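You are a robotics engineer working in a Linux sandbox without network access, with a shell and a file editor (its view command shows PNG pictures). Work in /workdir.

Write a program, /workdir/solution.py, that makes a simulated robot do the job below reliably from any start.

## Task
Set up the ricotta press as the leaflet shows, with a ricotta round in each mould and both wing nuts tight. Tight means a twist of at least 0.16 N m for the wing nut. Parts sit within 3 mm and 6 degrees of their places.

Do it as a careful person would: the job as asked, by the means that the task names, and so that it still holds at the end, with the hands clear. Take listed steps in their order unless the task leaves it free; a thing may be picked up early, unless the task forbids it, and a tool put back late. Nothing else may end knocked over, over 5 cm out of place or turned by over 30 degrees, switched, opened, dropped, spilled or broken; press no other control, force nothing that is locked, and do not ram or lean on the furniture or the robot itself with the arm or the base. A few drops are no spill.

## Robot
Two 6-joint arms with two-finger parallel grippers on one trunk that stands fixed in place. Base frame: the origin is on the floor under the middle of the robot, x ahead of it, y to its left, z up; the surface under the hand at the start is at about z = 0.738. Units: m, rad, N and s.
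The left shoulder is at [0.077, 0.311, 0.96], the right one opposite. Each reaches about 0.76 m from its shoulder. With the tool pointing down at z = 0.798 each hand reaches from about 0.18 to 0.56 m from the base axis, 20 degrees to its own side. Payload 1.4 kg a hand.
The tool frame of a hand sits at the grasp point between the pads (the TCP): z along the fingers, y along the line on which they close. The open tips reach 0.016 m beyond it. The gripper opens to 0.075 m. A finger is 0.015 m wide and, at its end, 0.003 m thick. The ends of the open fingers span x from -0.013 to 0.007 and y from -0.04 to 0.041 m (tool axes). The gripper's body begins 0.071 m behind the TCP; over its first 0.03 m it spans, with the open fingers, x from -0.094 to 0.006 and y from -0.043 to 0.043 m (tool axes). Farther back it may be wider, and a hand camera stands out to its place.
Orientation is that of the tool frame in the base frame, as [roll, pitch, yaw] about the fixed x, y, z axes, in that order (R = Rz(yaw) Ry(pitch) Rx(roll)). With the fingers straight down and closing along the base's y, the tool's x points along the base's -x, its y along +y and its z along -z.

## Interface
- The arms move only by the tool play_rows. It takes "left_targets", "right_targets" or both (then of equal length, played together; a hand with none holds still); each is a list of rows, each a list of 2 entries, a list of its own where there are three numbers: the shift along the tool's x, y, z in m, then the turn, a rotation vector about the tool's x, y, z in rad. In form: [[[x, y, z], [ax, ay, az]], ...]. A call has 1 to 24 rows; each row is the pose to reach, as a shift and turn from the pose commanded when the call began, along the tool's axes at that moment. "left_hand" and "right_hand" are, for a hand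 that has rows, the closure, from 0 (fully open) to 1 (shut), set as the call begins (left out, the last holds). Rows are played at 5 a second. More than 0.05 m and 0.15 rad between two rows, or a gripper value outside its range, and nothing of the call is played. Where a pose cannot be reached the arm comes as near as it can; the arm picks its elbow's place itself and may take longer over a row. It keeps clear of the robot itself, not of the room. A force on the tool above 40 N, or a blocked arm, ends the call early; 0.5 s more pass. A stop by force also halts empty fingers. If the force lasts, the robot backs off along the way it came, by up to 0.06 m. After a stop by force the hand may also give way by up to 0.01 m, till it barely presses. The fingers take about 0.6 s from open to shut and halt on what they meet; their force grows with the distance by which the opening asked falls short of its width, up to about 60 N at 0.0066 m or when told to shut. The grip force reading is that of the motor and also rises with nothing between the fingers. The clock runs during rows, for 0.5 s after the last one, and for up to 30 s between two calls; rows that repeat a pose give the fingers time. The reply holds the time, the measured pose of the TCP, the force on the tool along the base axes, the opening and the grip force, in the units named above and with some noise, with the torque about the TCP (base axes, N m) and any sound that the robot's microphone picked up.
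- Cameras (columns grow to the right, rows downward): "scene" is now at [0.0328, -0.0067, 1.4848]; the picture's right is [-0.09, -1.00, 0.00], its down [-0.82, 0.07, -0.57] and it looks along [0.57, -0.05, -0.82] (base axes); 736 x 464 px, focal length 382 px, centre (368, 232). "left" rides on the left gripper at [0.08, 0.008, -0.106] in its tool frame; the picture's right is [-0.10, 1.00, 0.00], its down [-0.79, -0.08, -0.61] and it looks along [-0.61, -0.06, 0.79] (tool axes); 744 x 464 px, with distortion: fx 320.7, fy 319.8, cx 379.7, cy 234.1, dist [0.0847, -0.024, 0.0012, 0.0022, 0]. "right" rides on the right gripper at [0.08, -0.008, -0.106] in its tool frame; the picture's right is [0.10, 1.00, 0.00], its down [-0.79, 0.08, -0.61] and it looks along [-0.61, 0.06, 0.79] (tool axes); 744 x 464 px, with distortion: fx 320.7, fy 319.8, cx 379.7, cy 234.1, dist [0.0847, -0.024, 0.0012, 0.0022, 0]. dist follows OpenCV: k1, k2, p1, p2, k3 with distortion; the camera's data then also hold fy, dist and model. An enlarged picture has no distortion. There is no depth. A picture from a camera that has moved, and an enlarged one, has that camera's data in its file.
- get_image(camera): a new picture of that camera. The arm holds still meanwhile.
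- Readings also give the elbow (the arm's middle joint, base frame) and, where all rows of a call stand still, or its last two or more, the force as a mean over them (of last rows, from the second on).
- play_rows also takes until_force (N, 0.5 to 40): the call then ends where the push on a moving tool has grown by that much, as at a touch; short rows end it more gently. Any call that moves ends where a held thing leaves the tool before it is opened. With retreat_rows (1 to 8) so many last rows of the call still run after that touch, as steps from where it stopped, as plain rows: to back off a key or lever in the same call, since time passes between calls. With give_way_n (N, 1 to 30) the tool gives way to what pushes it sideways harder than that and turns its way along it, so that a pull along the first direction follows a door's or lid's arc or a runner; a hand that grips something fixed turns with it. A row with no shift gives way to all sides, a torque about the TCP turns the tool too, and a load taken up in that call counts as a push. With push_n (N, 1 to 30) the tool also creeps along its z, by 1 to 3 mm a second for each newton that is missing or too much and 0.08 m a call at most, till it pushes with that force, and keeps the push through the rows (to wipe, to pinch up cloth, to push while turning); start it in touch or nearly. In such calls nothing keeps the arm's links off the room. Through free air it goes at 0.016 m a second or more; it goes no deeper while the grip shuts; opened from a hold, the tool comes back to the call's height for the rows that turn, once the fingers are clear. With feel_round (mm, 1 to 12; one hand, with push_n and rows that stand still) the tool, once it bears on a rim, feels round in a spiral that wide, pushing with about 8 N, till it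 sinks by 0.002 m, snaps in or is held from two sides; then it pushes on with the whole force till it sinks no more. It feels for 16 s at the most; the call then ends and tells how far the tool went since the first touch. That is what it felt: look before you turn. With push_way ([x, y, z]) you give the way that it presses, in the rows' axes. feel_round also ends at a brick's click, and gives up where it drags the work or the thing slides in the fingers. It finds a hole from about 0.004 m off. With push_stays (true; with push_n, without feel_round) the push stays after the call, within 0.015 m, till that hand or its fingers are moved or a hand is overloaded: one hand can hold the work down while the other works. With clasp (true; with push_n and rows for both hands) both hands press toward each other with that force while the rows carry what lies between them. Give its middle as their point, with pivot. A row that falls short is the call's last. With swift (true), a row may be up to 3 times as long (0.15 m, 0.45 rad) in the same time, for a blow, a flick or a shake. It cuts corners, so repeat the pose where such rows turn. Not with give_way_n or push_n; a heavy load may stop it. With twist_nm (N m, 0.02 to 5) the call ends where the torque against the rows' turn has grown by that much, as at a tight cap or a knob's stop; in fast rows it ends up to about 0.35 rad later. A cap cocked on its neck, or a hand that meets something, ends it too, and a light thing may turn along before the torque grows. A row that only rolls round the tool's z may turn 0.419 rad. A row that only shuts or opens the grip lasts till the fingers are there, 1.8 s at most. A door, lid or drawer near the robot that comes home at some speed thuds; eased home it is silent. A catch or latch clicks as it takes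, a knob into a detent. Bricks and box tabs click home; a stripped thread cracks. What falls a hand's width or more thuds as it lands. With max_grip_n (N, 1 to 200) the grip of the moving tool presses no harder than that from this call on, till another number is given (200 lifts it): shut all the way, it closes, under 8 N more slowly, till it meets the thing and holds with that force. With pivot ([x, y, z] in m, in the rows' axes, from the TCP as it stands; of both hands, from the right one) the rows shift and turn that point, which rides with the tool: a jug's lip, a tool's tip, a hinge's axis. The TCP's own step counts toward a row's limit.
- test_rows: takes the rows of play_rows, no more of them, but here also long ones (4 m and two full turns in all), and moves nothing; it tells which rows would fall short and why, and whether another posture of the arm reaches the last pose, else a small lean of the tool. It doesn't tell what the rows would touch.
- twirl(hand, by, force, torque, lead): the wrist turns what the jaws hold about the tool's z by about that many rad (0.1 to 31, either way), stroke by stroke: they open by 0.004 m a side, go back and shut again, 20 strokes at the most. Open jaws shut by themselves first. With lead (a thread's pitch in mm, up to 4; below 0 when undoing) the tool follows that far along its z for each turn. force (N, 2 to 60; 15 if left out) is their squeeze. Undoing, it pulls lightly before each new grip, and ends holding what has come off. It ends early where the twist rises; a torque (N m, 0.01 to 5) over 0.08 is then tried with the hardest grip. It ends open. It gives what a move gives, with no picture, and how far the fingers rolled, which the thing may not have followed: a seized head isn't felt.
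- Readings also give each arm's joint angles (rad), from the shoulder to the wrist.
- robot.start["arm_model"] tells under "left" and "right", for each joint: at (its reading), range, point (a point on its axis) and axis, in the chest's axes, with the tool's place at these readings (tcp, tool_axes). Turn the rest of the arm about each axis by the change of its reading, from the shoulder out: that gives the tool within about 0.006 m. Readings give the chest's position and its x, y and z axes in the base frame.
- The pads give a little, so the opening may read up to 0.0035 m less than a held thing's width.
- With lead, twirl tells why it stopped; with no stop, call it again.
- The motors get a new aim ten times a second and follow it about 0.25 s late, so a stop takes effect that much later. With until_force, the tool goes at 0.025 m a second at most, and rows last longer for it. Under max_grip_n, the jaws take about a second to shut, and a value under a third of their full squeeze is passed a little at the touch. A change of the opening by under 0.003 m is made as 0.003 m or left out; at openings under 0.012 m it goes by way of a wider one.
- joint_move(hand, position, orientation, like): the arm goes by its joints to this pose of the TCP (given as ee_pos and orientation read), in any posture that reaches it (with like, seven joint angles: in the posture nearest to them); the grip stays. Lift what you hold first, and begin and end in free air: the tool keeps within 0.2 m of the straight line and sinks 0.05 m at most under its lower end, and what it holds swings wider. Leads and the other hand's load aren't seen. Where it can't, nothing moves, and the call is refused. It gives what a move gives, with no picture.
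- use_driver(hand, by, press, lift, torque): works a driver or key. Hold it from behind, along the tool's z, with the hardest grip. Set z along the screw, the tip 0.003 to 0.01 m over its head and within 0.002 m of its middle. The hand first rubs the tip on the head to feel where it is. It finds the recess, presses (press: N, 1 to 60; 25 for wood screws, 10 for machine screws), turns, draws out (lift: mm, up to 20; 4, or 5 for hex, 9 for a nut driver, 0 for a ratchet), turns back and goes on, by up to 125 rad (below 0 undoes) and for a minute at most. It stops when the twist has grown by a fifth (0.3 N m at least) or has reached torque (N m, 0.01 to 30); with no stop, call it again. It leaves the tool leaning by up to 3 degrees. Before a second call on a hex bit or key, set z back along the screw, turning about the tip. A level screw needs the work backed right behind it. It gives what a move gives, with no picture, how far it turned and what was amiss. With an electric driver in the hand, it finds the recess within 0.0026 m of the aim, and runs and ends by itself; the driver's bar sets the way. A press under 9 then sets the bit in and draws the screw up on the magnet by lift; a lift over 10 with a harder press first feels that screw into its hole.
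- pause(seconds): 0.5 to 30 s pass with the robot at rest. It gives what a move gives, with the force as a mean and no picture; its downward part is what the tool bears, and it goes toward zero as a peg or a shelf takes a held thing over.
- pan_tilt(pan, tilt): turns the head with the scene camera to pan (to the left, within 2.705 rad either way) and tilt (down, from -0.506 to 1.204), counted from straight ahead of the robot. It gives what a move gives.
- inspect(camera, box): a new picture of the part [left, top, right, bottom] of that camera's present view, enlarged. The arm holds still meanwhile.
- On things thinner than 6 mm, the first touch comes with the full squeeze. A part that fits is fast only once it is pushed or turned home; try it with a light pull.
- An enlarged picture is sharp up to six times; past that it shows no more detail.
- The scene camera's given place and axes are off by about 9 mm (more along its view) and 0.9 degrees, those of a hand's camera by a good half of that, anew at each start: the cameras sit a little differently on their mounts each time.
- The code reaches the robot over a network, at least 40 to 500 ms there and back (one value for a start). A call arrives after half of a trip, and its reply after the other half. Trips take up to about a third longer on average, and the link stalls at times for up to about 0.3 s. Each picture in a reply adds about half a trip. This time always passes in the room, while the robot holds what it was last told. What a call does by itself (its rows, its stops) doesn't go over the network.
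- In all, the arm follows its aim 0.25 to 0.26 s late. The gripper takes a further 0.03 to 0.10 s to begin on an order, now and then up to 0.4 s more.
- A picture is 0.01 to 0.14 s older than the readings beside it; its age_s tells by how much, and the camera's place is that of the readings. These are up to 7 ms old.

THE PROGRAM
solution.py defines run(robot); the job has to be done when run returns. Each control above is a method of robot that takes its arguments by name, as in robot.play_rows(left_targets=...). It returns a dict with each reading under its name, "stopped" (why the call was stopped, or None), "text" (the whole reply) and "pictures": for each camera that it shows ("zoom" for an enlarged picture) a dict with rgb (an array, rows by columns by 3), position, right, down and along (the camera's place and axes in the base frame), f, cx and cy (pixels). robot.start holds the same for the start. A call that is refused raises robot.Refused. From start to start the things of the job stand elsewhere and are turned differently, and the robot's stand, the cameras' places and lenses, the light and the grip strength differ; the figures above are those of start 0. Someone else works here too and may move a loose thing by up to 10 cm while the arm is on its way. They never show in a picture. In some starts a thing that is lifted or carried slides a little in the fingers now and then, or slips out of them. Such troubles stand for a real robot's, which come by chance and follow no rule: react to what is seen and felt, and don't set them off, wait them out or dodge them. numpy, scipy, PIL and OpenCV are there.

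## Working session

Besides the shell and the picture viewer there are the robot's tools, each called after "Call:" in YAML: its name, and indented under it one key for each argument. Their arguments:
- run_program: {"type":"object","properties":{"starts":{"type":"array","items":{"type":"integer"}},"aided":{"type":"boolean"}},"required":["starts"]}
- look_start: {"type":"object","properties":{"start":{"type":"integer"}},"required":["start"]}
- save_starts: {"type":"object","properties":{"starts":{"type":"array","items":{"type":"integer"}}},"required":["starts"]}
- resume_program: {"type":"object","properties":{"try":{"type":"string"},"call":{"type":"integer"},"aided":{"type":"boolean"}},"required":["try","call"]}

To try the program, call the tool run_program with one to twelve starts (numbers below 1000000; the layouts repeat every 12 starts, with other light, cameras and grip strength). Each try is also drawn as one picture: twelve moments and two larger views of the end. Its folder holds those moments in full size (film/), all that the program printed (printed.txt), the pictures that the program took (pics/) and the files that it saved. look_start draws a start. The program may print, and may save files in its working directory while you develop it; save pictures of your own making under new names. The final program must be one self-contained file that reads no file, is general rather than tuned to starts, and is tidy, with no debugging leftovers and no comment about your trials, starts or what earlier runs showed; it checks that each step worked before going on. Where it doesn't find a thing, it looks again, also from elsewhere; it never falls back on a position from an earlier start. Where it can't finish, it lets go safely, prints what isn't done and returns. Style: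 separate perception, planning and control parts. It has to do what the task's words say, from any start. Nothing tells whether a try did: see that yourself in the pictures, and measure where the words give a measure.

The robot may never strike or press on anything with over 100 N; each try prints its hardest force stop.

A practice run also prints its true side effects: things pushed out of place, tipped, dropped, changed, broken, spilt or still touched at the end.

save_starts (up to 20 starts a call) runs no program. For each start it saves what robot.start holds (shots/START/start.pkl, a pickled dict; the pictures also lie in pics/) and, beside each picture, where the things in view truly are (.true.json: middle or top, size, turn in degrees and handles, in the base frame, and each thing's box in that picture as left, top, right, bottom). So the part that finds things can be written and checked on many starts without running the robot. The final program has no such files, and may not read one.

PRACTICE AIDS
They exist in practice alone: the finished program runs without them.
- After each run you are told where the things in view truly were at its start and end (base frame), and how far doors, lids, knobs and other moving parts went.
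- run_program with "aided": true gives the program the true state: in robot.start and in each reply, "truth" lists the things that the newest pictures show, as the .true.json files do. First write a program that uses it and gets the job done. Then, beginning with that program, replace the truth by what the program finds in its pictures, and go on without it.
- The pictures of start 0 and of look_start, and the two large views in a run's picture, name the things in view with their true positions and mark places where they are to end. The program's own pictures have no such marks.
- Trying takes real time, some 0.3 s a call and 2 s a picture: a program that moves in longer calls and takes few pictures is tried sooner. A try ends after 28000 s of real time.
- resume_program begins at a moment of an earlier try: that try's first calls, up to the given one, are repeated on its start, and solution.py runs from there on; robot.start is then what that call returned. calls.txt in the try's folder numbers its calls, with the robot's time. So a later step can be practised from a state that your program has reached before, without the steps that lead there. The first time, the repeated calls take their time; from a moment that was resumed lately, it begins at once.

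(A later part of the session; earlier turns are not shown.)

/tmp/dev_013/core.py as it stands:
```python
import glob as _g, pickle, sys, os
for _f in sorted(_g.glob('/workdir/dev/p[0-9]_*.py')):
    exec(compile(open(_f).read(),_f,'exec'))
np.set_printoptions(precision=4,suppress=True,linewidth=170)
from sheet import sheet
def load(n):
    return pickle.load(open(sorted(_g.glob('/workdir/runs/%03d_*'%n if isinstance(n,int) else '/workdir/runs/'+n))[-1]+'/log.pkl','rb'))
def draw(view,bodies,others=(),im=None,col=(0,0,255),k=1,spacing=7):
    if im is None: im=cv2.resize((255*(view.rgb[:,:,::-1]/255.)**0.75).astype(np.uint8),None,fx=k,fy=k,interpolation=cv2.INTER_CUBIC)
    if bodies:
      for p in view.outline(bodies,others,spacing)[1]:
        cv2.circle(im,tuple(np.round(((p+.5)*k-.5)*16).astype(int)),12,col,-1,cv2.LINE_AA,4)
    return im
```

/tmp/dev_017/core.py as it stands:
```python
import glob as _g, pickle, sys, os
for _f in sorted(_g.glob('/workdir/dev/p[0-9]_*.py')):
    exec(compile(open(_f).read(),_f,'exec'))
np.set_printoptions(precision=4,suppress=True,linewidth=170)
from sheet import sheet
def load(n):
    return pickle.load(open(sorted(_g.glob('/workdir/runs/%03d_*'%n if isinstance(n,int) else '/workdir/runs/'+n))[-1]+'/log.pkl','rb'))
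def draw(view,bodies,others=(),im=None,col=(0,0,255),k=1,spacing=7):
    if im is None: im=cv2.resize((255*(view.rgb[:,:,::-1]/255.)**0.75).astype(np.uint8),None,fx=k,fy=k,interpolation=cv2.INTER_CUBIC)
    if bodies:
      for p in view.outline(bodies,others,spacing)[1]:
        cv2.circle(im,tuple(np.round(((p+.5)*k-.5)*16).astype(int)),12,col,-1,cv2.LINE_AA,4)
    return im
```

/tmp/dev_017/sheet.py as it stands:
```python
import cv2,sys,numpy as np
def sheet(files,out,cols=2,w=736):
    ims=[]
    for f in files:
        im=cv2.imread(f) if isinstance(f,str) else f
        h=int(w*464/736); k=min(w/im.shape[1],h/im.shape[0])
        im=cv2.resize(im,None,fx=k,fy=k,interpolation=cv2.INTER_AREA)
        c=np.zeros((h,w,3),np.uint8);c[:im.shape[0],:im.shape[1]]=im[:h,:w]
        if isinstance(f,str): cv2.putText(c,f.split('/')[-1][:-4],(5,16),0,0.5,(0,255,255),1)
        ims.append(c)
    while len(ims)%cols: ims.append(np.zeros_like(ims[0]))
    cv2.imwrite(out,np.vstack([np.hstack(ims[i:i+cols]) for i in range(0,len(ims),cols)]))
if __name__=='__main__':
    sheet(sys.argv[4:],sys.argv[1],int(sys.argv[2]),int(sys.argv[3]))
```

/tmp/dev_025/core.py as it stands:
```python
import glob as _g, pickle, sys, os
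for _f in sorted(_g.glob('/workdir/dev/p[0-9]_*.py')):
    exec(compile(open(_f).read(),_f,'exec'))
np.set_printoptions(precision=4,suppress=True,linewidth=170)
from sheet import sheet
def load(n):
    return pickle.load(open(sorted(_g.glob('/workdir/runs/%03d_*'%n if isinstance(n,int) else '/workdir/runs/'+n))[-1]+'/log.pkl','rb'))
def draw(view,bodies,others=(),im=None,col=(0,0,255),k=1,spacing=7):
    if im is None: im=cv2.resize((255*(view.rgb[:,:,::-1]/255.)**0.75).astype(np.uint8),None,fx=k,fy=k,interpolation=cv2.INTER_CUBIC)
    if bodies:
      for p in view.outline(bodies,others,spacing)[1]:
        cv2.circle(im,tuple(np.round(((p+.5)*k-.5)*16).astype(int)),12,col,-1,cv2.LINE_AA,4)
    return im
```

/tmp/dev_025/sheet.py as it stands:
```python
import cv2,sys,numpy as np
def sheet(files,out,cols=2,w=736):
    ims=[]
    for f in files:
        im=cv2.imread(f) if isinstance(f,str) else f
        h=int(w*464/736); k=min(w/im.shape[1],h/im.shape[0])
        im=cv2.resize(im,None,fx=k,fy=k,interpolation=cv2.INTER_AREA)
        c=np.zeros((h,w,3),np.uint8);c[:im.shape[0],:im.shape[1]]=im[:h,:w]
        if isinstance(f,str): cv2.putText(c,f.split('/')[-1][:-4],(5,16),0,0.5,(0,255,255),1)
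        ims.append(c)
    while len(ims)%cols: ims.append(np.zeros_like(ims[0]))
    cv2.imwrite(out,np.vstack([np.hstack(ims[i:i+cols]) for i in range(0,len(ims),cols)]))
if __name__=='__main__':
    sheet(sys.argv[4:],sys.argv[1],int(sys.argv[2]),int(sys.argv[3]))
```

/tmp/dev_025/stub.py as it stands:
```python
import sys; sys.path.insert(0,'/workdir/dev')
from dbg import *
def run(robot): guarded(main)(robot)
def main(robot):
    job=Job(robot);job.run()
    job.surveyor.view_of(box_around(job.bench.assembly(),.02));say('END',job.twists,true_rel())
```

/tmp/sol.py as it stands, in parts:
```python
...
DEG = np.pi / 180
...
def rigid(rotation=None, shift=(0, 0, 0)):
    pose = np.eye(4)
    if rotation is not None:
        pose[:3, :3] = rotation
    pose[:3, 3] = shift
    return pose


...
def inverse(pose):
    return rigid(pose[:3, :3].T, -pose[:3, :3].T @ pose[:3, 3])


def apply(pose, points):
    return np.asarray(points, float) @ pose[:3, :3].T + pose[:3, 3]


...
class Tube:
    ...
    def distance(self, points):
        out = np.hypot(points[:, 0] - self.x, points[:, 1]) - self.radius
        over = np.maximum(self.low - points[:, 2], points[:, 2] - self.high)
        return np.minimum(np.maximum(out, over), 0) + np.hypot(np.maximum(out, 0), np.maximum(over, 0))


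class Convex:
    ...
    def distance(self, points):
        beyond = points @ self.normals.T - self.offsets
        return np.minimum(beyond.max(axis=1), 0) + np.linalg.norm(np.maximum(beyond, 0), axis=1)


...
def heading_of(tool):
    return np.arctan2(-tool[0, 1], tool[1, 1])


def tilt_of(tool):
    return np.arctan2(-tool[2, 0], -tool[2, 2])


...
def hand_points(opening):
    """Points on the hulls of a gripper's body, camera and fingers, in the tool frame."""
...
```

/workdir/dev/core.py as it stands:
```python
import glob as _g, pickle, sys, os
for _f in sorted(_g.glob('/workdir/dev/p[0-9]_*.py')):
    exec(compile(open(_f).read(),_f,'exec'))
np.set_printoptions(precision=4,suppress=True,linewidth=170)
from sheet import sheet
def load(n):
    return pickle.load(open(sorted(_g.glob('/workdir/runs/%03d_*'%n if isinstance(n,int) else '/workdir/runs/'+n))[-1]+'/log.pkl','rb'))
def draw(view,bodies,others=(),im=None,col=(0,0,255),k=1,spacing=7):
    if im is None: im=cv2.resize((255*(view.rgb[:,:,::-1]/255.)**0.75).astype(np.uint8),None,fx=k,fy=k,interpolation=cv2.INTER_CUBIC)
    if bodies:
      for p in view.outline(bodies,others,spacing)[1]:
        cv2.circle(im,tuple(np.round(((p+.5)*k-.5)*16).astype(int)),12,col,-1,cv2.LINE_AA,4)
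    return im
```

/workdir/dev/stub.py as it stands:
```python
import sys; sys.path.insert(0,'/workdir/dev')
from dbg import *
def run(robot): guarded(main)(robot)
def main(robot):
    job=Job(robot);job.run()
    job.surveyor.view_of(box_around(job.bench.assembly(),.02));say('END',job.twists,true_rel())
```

View /tmp/b.png

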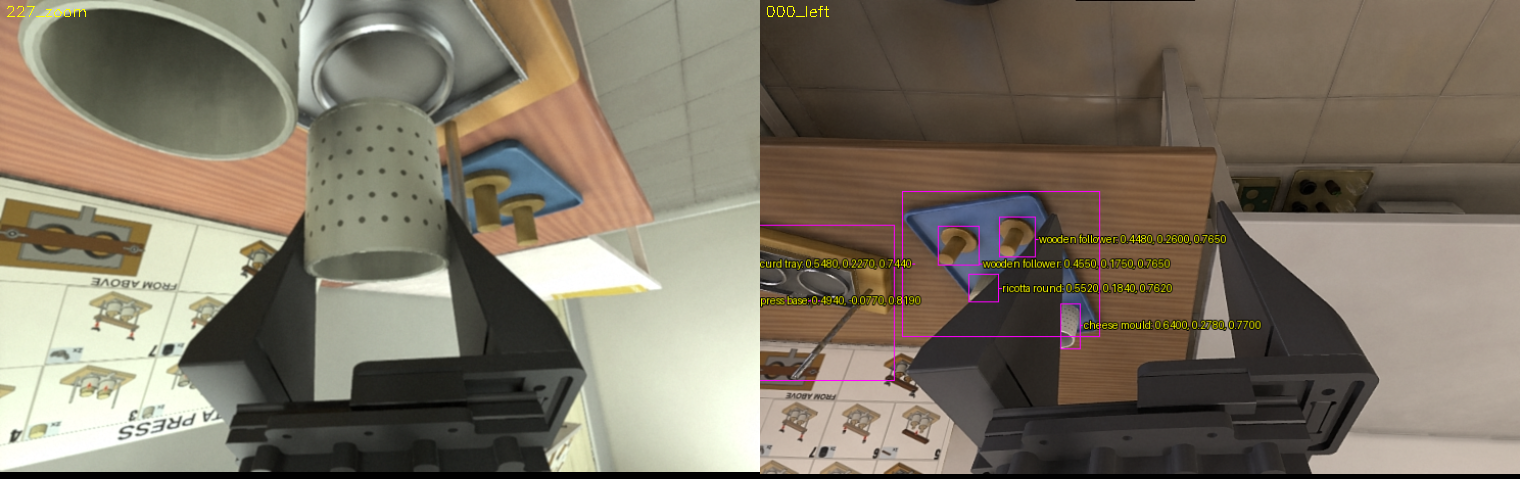

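View /tmp/a.png

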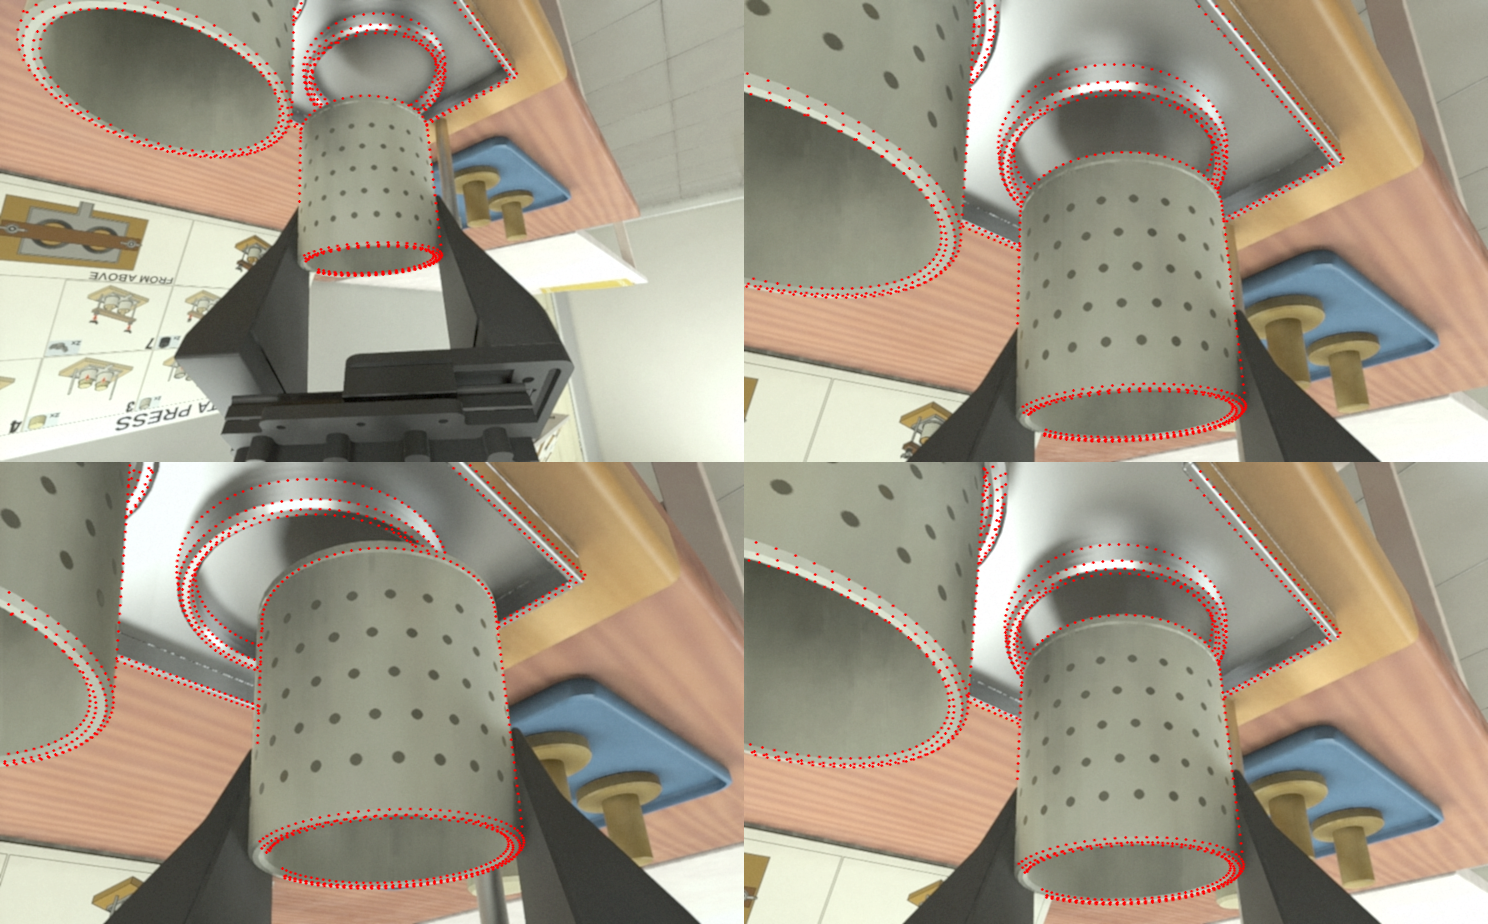

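```bash
cd /workdir && sed 's/^def run(robot): /CAP[0]=250\ndef run(robot): /' dev/stub.py > solution.py && cat solution.py
```

```text
import sys; sys.path.insert(0,'/workdir/dev')
from dbg import *
CAP[0]=250
def run(robot): guarded(main)(robot)
def main(robot):
    job=Job(robot);job.run()
    job.surveyor.view_of(box_around(job.bench.assembly(),.02));say('END',job.twists,true_rel())
```

Call:
run_program:
  starts: [181]
  aided: true

```text
start 181: the program ran to its end; ended at 425 s after 251 calls; force stops 0; side effects: rp mould is still touched; picture: runs/029_start181/film.png
truly, at the start (base frame, m): press base middle [0.501, 0.029, 0.833], turned -78.0 degrees; cheese mould middle [0.606, 0.34, 0.777], turned -90.0 degrees; ricotta round middle [0.507, 0.34, 0.768], turned -90.0 degrees; wooden follower middle [0.408, 0.34, 0.772], turned -90.0 degrees; rod spacer middle [0.499, -0.281, 0.755], turned -106.0 degrees; cheese mould middle [0.606, 0.247, 0.777], turned -90.0 degrees; ricotta round middle [0.507, 0.247, 0.768], turned -90.0 degrees; wooden follower middle [0.408, 0.247, 0.772], turned -90.0 degrees; rod spacer middle [0.563, -0.299, 0.755], turned -106.0 degrees; pressing bar middle [0.481, -0.21, 0.753], turned -16.0 degrees; wing nut middle [0.43, -0.261, 0.757], turned -106.0 degrees; wing nut middle [0.366, -0.242, 0.757], turned -106.0 degrees; press bar tray middle [0.472, -0.243, 0.747], turned -106.0 degrees; curd tray middle [0.507, 0.293, 0.747], turned -90.0 degrees
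truly, at the end (base frame, m): press base middle [0.362, 0.021, 0.833], turned -91.0 degrees; cheese mould middle [0.369, -0.021, 0.8], turned -150.0 degrees; ricotta round middle [0.507, 0.34, 0.768], turned -90.0 degrees; wooden follower middle [0.408, 0.34, 0.772], turned -90.0 degrees; rod spacer middle [0.499, -0.281, 0.755], turned -106.0 degrees; cheese mould middle [0.368, 0.064, 0.823], turned -37.0 degrees; ricotta round middle [0.507, 0.247, 0.768], turned -90.0 degrees; wooden follower middle [0.408, 0.247, 0.772], turned -90.0 degrees; rod spacer middle [0.563, -0.299, 0.755], turned -106.0 degrees; pressing bar middle [0.481, -0.21, 0.753], turned -16.0 degrees; wing nut middle [0.43, -0.261, 0.757], turned -106.0 degrees; wing nut middle [0.366, -0.242, 0.757], turned -106.0 degrees; curd tray middle [0.507, 0.293, 0.747], turned -90.0 degrees; press bar tray middle [0.472, -0.243, 0.747], turned -106.0 degrees; leaflet middle [0.783, 0.062, 0.874], turned -94.0 degrees
Trouble: there is no free way for the left arm.
^^^^^^^^^^^^
  File "/workdir/dev/p8_hand.py", line 125, in nudge
    self.play(poses_along([self.pose, goal], step, 0.1))
    ~~~~~~~~~^^^^^^^^^^^^^^^^^^^^^^^^^^^^^^^^^^^^^^^^^^^
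  File "/workdir/dev/p8_hand.py", line 88, in play
    reply = self.link.call("play_rows", **{f"{self.side}_targets": rows}, **options)
  File "/workdir/dev/p8_hand.py", line 12, in call
    reply = getattr(self.robot, control)(**arguments)
  File "/workdir/dev/dbg.py", line 10, in f
    if s.n>CAP[0]: raise RuntimeError('dev call cap')
                   ^^^^^^^^^^^^^^^^^^^^^^^^^^^^^^^^^^
RuntimeError: dev call cap
```

```bash
/tmp/L 029_start181 150 250 150
```

```text
 152 parts ['m', 'r', 'r', 'b', 'f', 'f', 's', 's', 'n', 'n'] 2 175
 152 truth [('press', [0.362, 0.021, 0.833], -91.0, 0), ('mould', [0.171, 0.461, 0.977], -115.0, 29), ('round', [0.507, 0.34, 0.768], -90.0, 0), ('fol
 152 >> work
 152 >> install mould
 152 >> put -1
 152 >> approach_press
 155 fit locate press 3 sc 0.44 n 299 cost 1.2 [ 0.4 -10.2 -1.7] [-2.1 0.9 0.4]
 157 settle [ 2.6 -1.2 5.2] [-0.9 -0.6 0.2]
 158 fit locate press 3 sc 0.51 n 314 cost 0.2 [0.8 2.3 1.4] [ 0.5 -0.4 0.1]
 159 settle [ 1.1 -1.2 1.1] [-0.3 -0.3 -0. ]
 160 fit weigh_up_grasp mould 1 sc 0.46 n 401 cost 0.3 [ 0.1 0.3 -0.5] [ 0.3 0.2 -0. ]
 160 fit locate press 3 sc 0.50 n 521 cost 0.5 [ 0.5 -1. -0.5] [-0.6 -0.5 -0.1]
 161 settle [-0.5 -0.4 -0.3] [ 0.1 0.1 -0.1]
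 168 sink foot-mouth [ 5.2 -5.9 -0.1] z/s 35.4 strain [-4.1 4.3 -9.1] F [-0.4 0.1 0.3]
 171 sink foot-mouth [ 6. -7. -0.1] z/s 35.4 strain [-4.6 5.4 -8.5] F [-0.2 0.1 0.3]
 174 sink foot-mouth [ 5.5 -6.5 -0.1] z/s 35.4 strain [-4.2 4.9 -8.5] F [-0.7 1.5 1.8]
 177 fit weigh_up_grasp mould 1 sc 0.48 n 477 cost 0.0 [ 0.2 -0. 0.3] [-0. -0.1 -0. ]
 178 settle [-0.3 -0.2 4.6] [-0.3 -0.5 0.1]
 179 fit weigh_up_grasp mould 1 sc 0.44 n 404 cost 0.8 [-0.6 -0. 0.1] [0.1 0. 0. ]
 179 fit locate press 3 sc 0.51 n 538 cost 0.0 [-0.3 -0.4 0.6] [-0.1 0. -0.1]
 183 settle [-1. -1.3 -0.8] [ 0. -0.2 -0.3]
 194 sink foot-mouth [-0.4 -0.7 -9. ] z/s 27.1 strain [-0.2 2.9 -9.7] F [-2.6 2.7 5.5]
 194 >> release -1
 198 fit locate press 4 sc 0.51 n 439 cost 0.4 [0.4 3.9 2.2] [ 0.5 -0.1 -0.1]
 199 fit judge_seat mould 1 sc 0.55 n 392 cost 0.2 [ 0.5 -1.3 -0.7] [-0.5 -0.1 0. ]
 199 judge mould seated [-40.8 -0.6 26.3] 0 true [([40.0, 7.0, 27.0], 0)]
 199 >> install mould
 199 choose left [624. 247. 743.] lean 0 end 1 [-0. 35.]
 199 >> take
 202 settle [-2.2 6.1 -5.6] [1.1 0.8 0.2]
 203 fit locate mould 3 sc 0.57 n 271 cost 0.9 [-8. 0.3 -3. ] [ 0.7 0.6 -0. ]
 203 fit pinpoint mould 1 sc 0.57 n 270 cost 0.0 [-0. 0. -0.] [ 0. -0. -0.]
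 203 fit pinpoint mould 1 sc 0.57 n 272 cost 0.0 [-0.1 -0. 0.1] [-0. -0. 0.]
 204 settle [ 1.5 -0.6 2.1] [-0. -0. -0.]
 205 fit locate mould 3 sc 0.53 n 404 cost 0.6 [-0.2 -0. 0.3] [-0.1 0.9 0.1]
 205 fit pinpoint mould 1 sc 0.58 n 331 cost 0.0 [ 0.2 -0. 0. ] [-0. -0.6 0. ]
 205 fit pinpoint mould 1 sc 0.57 n 332 cost 4.8 [0.1 0. 0. ] [-0. -0.5 0. ]
 208 close_in [-1.5 0.3 0. ] strain [-2.8 0.8 -6.2]
 210 took mould width 61.7 expected 61.7 true [np.float64(61.0)] grasp [ 25.3 0. 43.3 0. -144.9 0.2]
 212 fit weigh_up_grasp mould 1 sc 0.52 n 448 cost 0.3 [-0.7 -0.2 -0.2] [-0.1 -0.9 0. ]
 212 >> put 1
 212 >> approach_press
 215 fit locate press 4 sc 0.51 n 160 cost 1.5 [-6.4 -2.2 -7.9] [-0.9 0.9 -0.1]
 217 settle [-0.9 0.4 -0.7] [ 0.2 -0. 0.1]
 218 fit locate press 4 sc 0.53 n 469 cost 0.9 [-1.5 -0.9 4.7] [-1.2 0.8 0.4]
 220 settle [-0.4 0.7 0.7] [ 0.1 -0.1 0.1]
 221 fit weigh_up_grasp mould 1 sc 0.47 n 387 cost 0.5 [-0.2 0.1 0.5] [ 0.1 -0.2 -0. ]
 221 fit locate press 4 sc 0.48 n 622 cost 0.7 [-1.1 -1.3 1.3] [-0.2 0.2 -0.7]
 225 settle [-1.3 -0.2 -1.5] [ 0. 0. -0.3]
 232 sink foot-mouth [1. 0.9 5.2] z/s 40.4 strain [ -2.8 -0.1 -13. ] F [-1.8 -0.4 3.5]
 238 sink foot-mouth [-1.7 -1.6 -1.8] z/s 33.8 strain [-0.6 2.2 -9.1] F [-0.6 -2.5 3.1]
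 242 sink foot-mouth [-0.1 -1.6 -2.6] z/s 33.1 strain [ -1.8 2.2 -10.2] F [-0.2 -1.8 2.8]
 245 sink foot-mouth [-0.1 -1. -2.7] z/s 32.9 strain [-1.7 1.8 -8.3] F [-1.6 -0.9 2.1]
 248 fit weigh_up_grasp mould 1 sc 0.49 n 470 cost 0.7 [-1.5 -1.7 -0.1] [-2.1 1.9 0.1]
 250 settle [ 1.7 -0.8 -0. ] [-0.4 0.1 0. ]
```

```bash
cd /workdir && cat > /tmp/c.py <<'E'
import sys; sys.path.insert(0,'/workdir/dev')
from core import *
L=load(sys.argv[1]);s=sys.argv[2]
for a,b in zip(map(int,sys.argv[3::2]),map(int,sys.argv[4::2])):
  for i in range(a,b+1):
    n,kw,r=L[i]
    if n!='play_rows' or s+'_targets' not in kw: continue
    p=next(x[2] for x in L[i-1::-1] if s+'_ee_pos' in x[2]);R=Rotation.from_euler('xyz',p[s+'_orientation'])
    print(i,len(kw[s+'_targets']),'cmd',np.round(R.apply(kw[s+'_targets'][-1][0])*1e3,1).tolist(),'got',np.round((np.array(r[s+'_ee_pos'])-p[s+'_ee_pos'])*1e3,1).tolist(),'F',*r[s+'_force'],'M',*r[s+'_moment'],'dq',*np.round((np.array(r[s+'_joint angles'])-p[s+'_joint angles'])*1e3).astype(int),'OOR'*('out of reach' in r['text']))
  print(r[s+'_joint angles'])
E
python3 /tmp/c.py 029_start181 left 161 169 183 194 221 245
```

```text
161 9 cmd [0.4, -1.2, -4.4] got [0.9, -0.8, -4.1] F -0.2 0.1 -1.0 M -0.03 -0.02 0.01 dq -2 2 0 33 -61 -3 2 
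162 2 cmd [-0.6, -0.4, -2.5] got [0.0, -0.5, -0.1] F -0.8 0.3 0.2 M 0.02 0.01 0.01 dq 2 1 0 0 -4 0 2 
163 2 cmd [-0.5, 0.1, -2.5] got [-0.9, 0.1, -3.3] F -1.0 0.6 0.1 M 0.01 0.0 -0.01 dq 0 7 0 0 -2 0 0 
164 2 cmd [0.4, 0.0, -2.5] got [0.2, 0.4, -2.4] F -0.9 0.7 0.8 M 0.01 0.02 -0.01 dq 0 7 0 0 -3 0 0 
165 2 cmd [0.2, -0.4, -2.5] got [2.5, -1.9, -1.6] F 0.3 0.2 0.3 M 0.04 0.04 -0.05 dq -2 9 0 4 -26 -2 0 
166 2 cmd [0.0, -0.0, -2.5] got [0.0, 0.0, -1.0] F -0.7 0.5 1.8 M 0.04 -0.02 0.02 dq 0 2 0 3 -7 0 0 
167 2 cmd [0.0, -0.0, -2.5] got [-0.1, -1.1, -0.3] F -1.8 1.2 0.5 M 0.06 0.02 -0.03 dq 0 2 0 2 -6 -2 0 
168 2 cmd [0.0, -0.0, -2.5] got [2.0, -2.2, 0.3] F -0.4 0.1 0.3 M 0.0 0.03 0.0 dq 0 3 0 0 -19 -2 0 
169 2 cmd [0.0, 0.0, 3.1] got [-0.5, -0.5, 0.2] F -0.3 0.1 0.4 M 0.04 -0.02 -0.06 dq 2 0 0 0 2 0 0 
[0.759, 0.445, 0.0, 2.049, -0.068, 1.361, -0.246]
183 9 cmd [-2.7, 2.7, -4.0] got [-1.7, 4.0, -3.2] F -1.4 1.3 -1.1 M -0.02 -0.03 0.02 dq -3 2 0 2 14 -3 3 
184 3 cmd [-1.0, -1.3, -2.5] got [-1.2, -1.3, -0.9] F -1.7 2.1 0.1 M 0.02 0.04 0.04 dq 3 3 0 0 -3 1 2 
185 2 cmd [0.2, -0.0, -2.5] got [1.9, -2.1, 1.1] F -0.1 0.0 -1.0 M 0.02 0.0 0.0 dq 2 2 0 2 -14 7 0 
186 3 cmd [-1.7, 2.1, -2.5] got [-1.7, 1.6, -3.9] F 0.5 0.1 0.2 M 0.05 0.05 0.0 dq -2 4 0 9 -9 -5 0 
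187 2 cmd [0.0, 0.5, -2.5] got [-0.6, 0.5, -1.6] F -0.1 0.7 -0.4 M 0.0 0.02 -0.03 dq 2 1 0 3 -3 2 0 
188 2 cmd [0.6, -0.0, -2.5] got [-0.3, 0.8, -2.8] F -1.0 0.1 -0.1 M 0.01 0.01 -0.01 dq -2 7 0 0 0 0 0 
189 2 cmd [0.0, -0.0, -2.5] got [0.7, -0.6, -1.2] F 0.1 -0.2 -0.2 M 0.0 0.04 -0.01 dq 0 6 0 0 -7 0 0 
190 2 cmd [0.0, -0.0, -2.5] got [-0.2, -0.4, -2.9] F 0.6 -0.4 0.0 M 0.05 0.05 -0.02 dq 0 8 0 2 -7 -2 0 
191 2 cmd [0.0, -0.0, -2.5] got [0.0, 0.1, -2.2] F -0.5 0.7 -0.3 M 0.0 0.03 0.0 dq 0 4 0 3 -9 0 0 
192 2 cmd [-0.0, -0.0, -2.5] got [0.2, -0.3, -2.9] F -0.4 0.6 -0.5 M 0.04 0.01 -0.01 dq 0 9 0 0 -7 0 0 
193 2 cmd [-0.0, -0.0, -2.5] got [0.0, -0.2, -0.2] F -0.5 0.3 0.6 M 0.09 0.0 0.01 dq 0 0 0 0 -2 0 0 
194 2 cmd [0.0, -0.0, -2.5] got [-0.1, -0.2, -0.3] F -2.6 2.7 5.5 M 0.22 -0.04 0.05 dq 2 1 0 4 -5 0 2 
[0.759, 0.457, 0.0, 2.058, -0.061, 1.363, -0.244]
222 9 cmd [-0.2, -0.2, -4.6] got [-0.9, -0.9, -2.3] F -1.8 2.4 -1.4 M 0.01 -0.02 0.0 dq -2 2 0 7 -10 -9 2 
223 9 cmd [0.7, 0.7, -2.3] got [3.9, -0.4, -0.8] F 1.0 0.3 -1.2 M 0.0 0.0 0.04 dq -5 3 0 -4 -14 2 -11 
224 9 cmd [-3.2, 1.1, -1.5] got [-4.9, 0.7, -2.7] F 0.5 -0.8 -1.7 M 0.02 0.02 -0.01 dq 7 0 0 13 3 -2 5 
225 9 cmd [1.7, 0.4, 1.2] got [3.0, 0.6, 2.7] F 0.5 -0.4 -0.8 M -0.01 0.01 0.03 dq -5 2 0 -18 14 0 2 
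226 3 cmd [-1.3, -0.2, -2.5] got [-1.6, 0.0, -1.6] F -0.1 0.5 0.1 M 0.03 0.0 -0.03 dq 2 2 0 7 -5 0 0 
227 2 cmd [0.3, -0.2, -2.5] got [0.9, -0.9, -0.3] F -0.4 -0.1 -0.7 M 0.01 0.03 -0.04 dq 0 0 0 2 -7 0 0 
228 2 cmd [-0.6, 0.7, -2.5] got [-0.6, -0.3, -1.3] F 0.9 -1.4 1.5 M 0.14 0.02 0.02 dq 1 0 0 5 -5 2 2 
229 3 cmd [0.0, 1.0, -2.5] got [0.4, 0.8, -0.5] F 0.0 -1.2 2.5 M 0.28 -0.04 0.08 dq 0 0 0 0 -2 2 -2 
230 2 cmd [-0.4, 0.2, -2.5] got [0.3, 0.5, -0.1] F -2.0 -0.6 3.1 M 0.24 -0.07 0.08 dq -1 0 0 0 0 0 0 
231 2 cmd [-0.7, -0.3, -2.5] got [-0.1, 0.5, -0.6] F -2.7 1.3 1.9 M 0.31 -0.09 0.09 dq 0 3 0 0 2 3 0 
232 3 cmd [-0.6, -0.8, -2.4] got [0.2, -0.2, 0.0] F -1.8 -0.4 3.5 M 0.3 -0.18 0.14 dq 0 0 0 0 -2 2 0 
233 3 cmd [-0.0, 0.0, 7.0] got [-0.3, 0.5, 0.4] F -1.3 0.2 1.6 M 0.29 -0.04 0.07 dq 0 0 0 0 2 0 0 
234 24 cmd [-0.0, 0.0, -0.0] got [-2.3, -2.4, -7.0] F -0.7 -1.2 -0.7 M 0.05 -0.02 0.02 dq 3 16 0 0 -9 -12 -3 
235 2 cmd [-0.0, 0.0, -2.5] got [0.0, 0.0, -0.1] F -0.1 -0.3 0.0 M 0.0 -0.02 0.02 dq 0 0 0 0 0 0 0 
236 2 cmd [-0.0, 0.0, -2.5] got [0.3, -0.4, -0.4] F 0.1 0.0 2.0 M 0.0 0.04 -0.01 dq 0 2 0 2 -3 0 0 
237 2 cmd [-0.0, -0.0, -2.5] got [0.1, -0.1, 0.1] F 0.2 -0.8 1.1 M -0.05 0.07 -0.03 dq 0 -2 0 0 0 0 0 
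238 2 cmd [0.0, 0.0, -2.5] got [0.1, 0.1, 0.1] F -0.6 -2.5 3.1 M 0.18 -0.11 0.09 dq 0 2 0 0 -2 0 0 
239 2 cmd [0.0, 0.0, 3.1] got [-0.1, 0.2, 0.1] F -0.3 -1.7 2.2 M 0.23 -0.14 0.14 dq 0 -2 0 0 0 0 0 
240 24 cmd [0.0, 0.0, -0.0] got [1.0, 0.1, -0.8] F -1.9 -0.6 0.8 M 0.37 -0.2 0.08 dq 2 -2 0 7 -11 7 1 
241 2 cmd [0.0, 0.0, -2.5] got [0.1, -0.1, -0.1] F -1.2 -0.4 1.5 M 0.29 -0.1 0.09 dq 0 0 0 0 0 0 0 
242 2 cmd [0.0, 0.0, -2.5] got [0.1, -0.2, 0.0] F -0.2 -1.8 2.8 M 0.32 -0.09 0.06 dq 0 0 0 0 -1 0 0 
243 2 cmd [-0.0, 0.0, 4.2] got [-0.2, 0.4, 0.1] F -2.0 0.8 2.3 M 0.33 -0.14 0.09 dq 0 0 0 0 1 0 0 
244 24 cmd [-0.0, 0.0, -0.0] got [0.1, 0.2, -0.2] F -1.2 -1.0 2.0 M 0.09 -0.06 0.06 dq 0 4 0 -2 4 1 0 
245 2 cmd [-0.0, 0.0, -2.5] got [0.1, -0.2, -0.1] F -1.6 -0.9 2.1 M 0.11 -0.05 0.05 dq 0 0 0 0 -2 0 0 
[0.796, 0.625, 0.0, 1.644, 0.958, 2.115, 1.717]
```

```bash
cd /workdir && cat > /tmp/c2.py <<'E'
import sys; sys.path.insert(0,'/workdir/dev')
from core import *
L=load('029_start181');F=pickle.load(open('runs/029_start181/fits.pkl','rb'))
f=[x for x in F if x['n']==221 and x['who']=='locate'][0]
def rd(i): r=next(x[2] for x in L[i::-1] if 'left_ee_pos' in x[2]);return rigid(Rotation.from_euler('xyz',r['left_orientation']).as_matrix(),r['left_ee_pos'])
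T=inverse(f['fit'].motion)@f['screens'][0].pose;C=T@inverse(rd(221));P=hand_points(.061)
for i in (221,225,228,229,232,234,238,242):
    t=C@rd(i);print(i,round(tilt_of(t)/DEG),round(heading_of(t)/DEG),[(b.kind,np.round(apply(inverse(t),b.place)*1e3).tolist(),round(b.distance(apply(t,P)).min()*1e3)) for b in f['bodies'][1:3]])
E
python3 /tmp/c2.py
```

```text
221 34 54 [('rod', [50.0, -86.0, -138.0], 59), ('rod', [-93.0, 37.0, -40.0], 12)]
225 34 54 [('rod', [50.0, -85.0, -141.0], 57), ('rod', [-94.0, 38.0, -43.0], 10)]
228 34 54 [('rod', [47.0, -86.0, -142.0], 58), ('rod', [-97.0, 38.0, -45.0], 11)]
229 34 54 [('rod', [47.0, -86.0, -143.0], 58), ('rod', [-97.0, 37.0, -46.0], 10)]
232 34 54 [('rod', [47.0, -86.0, -145.0], 58), ('rod', [-97.0, 37.0, -46.0], 9)]
234 34 54 [('rod', [41.0, -86.0, -149.0], 59), ('rod', [-102.0, 38.0, -51.0], 11)]
238 34 54 [('rod', [41.0, -86.0, -149.0], 58), ('rod', [-102.0, 38.0, -52.0], 11)]
242 34 54 [('rod', [41.0, -86.0, -149.0], 58), ('rod', [-102.0, 38.0, -52.0], 10)]
```

```bash
cd /workdir/dev && cat /tmp/plan.py; ls ../runs/026_start156 | head -30 | tr '\n' ' '; python3 /tmp/plan.py 026 2>&1 | cut -c1-200 | head -40
```

```text
import sys; sys.path.insert(0,'/workdir/dev')
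from core import *
import glob,time
for d in sorted(glob.glob('/workdir/runs/%s_*'%sys.argv[1])):
    if not os.path.isdir(d): continue
    job=pickle.load(open(sorted(glob.glob(d+'/ck_*ready.pkl'),key=lambda p:int(p.split('ck_')[1].split('_')[0]))[0],'rb'))
    b=job.bench;out=[]
    for kind in ORDER:
        while b.open_seats(kind):
            try: part,end,w,tool=job.choose(kind)
            except Trouble as t: out.append('!!'+str(t));break
            g=inverse(tool)@part.pose
            put=job.planner.putting(w.hand,kind,g,end)[0]
            take=job.planner.taking(w.hand,part,tilt_of(tool))[0]
            if kind in ORDER[:3] or min(put,take)<.5: out.append('%s%s%d(%.1f,%.1f)'%(kind[0],w.hand.side[0],round(tilt_of(tool)/DEG),take,put))
            b.loose.remove(part);b.seated[kind,end]=b.body(kind,b.seat(kind,end))
    print(d[-3:],'%.2f'%b.scale,np.round(b.press.place[:2]*1e3),round(yaw_of(b.press.pose)/DEG),*out)
calls.txt ck_109_ready.pkl ck_148_mould.pkl ck_189_mould.pkl ck_229_round.pkl ck_270_round.pkl ck_314_follower.pkl ck_358_follower.pkl ck_433_bar.pkl ck_482_spacer.pkl ck_528_spacer.pkl ck_576_nut.pkl ck_621_nut.pkl dbg.txt film film.png fit fits.pkl log.pkl pics printed.txt solution.py 156 0.93 [400. -29.] 88 ml45(1.0,0.8) ml35(1.0,0.8) rl35(1.0,1.0) rl10(1.0,1.0) fl15(1.0,0.9) fl5(1.0,1.0)
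157 1.03 [365.  33.] 96 ml40(1.0,0.8) ml34(1.0,1.0) rl0(0.9,0.8) rl5(1.0,1.0) fl0(1.0,0.8) fl0(1.0,1.0)
158 1.06 [385. -14.] 88 ml45(0.8,1.0) ml35(1.0,0.4) rl15(1.0,0.9) rl10(1.0,1.0) fl15(1.0,0.9) fl5(1.0,1.0)
159 1.07 [354.  34.] 98 ml30(1.0,1.0) ml15(1.0,1.0) rl15(1.0,0.9) rl5(1.0,1.0) fl0(1.0,0.8) fl0(1.0,1.0)
160 1.03 [388.  86.] 94 ml45(1.0,0.9) ml30(1.0,0.9) rl0(1.0,0.9) rl10(1.0,1.0) fl0(1.0,0.9) fl0(1.0,1.0)
161 0.97 [397.   8.] 95 ml45(1.0,0.8) ml40(1.0,0.9) rl36(1.0,1.0) rl20(1.0,0.9) fl30(1.0,1.0) fl5(1.0,1.0)
162 1.03 [350. -70.] 86 ml40(1.0,0.5) ml35(1.0,1.0) rl30(1.0,1.0) rl10(1.0,1.0) fl30(1.0,1.0) fl5(1.0,1.0)
163 1.03 [373. -23.] 87 ml45(1.0,0.6) ml35(1.0,1.0) rl35(1.0,1.0) rl5(1.0,1.0) fl30(1.0,1.0) fl5(0.9,1.0)
164 1.06 [365. -43.] 79 ml35(1.0,0.6) ml30(1.0,0.9) rl25(1.0,0.9) rl5(1.0,1.0) fl30(1.0,1.0) fl5(1.0,1.0)
165 1.05 [381. -15.] 94 ml45(1.0,0.6) ml35(1.0,1.0) rl15(1.0,0.9) rl5(1.0,1.0) fl25(1.0,0.9) fl5(1.0,1.0)
166 0.96 [379. -20.] 96 ml0(0.8,0.8) ml5(0.9,0.9) rl10(1.0,0.9) rl0(1.0,1.0) fl15(1.0,0.9) fl0(1.0,1.0)
167 1.08 [ 352. -109.] 86 mr45(0.5,1.0) ml35(1.0,0.9) rl35(1.0,0.9) rl10(1.0,1.0) fr30(0.9,0.9) fl10(1.0,1.0)
```

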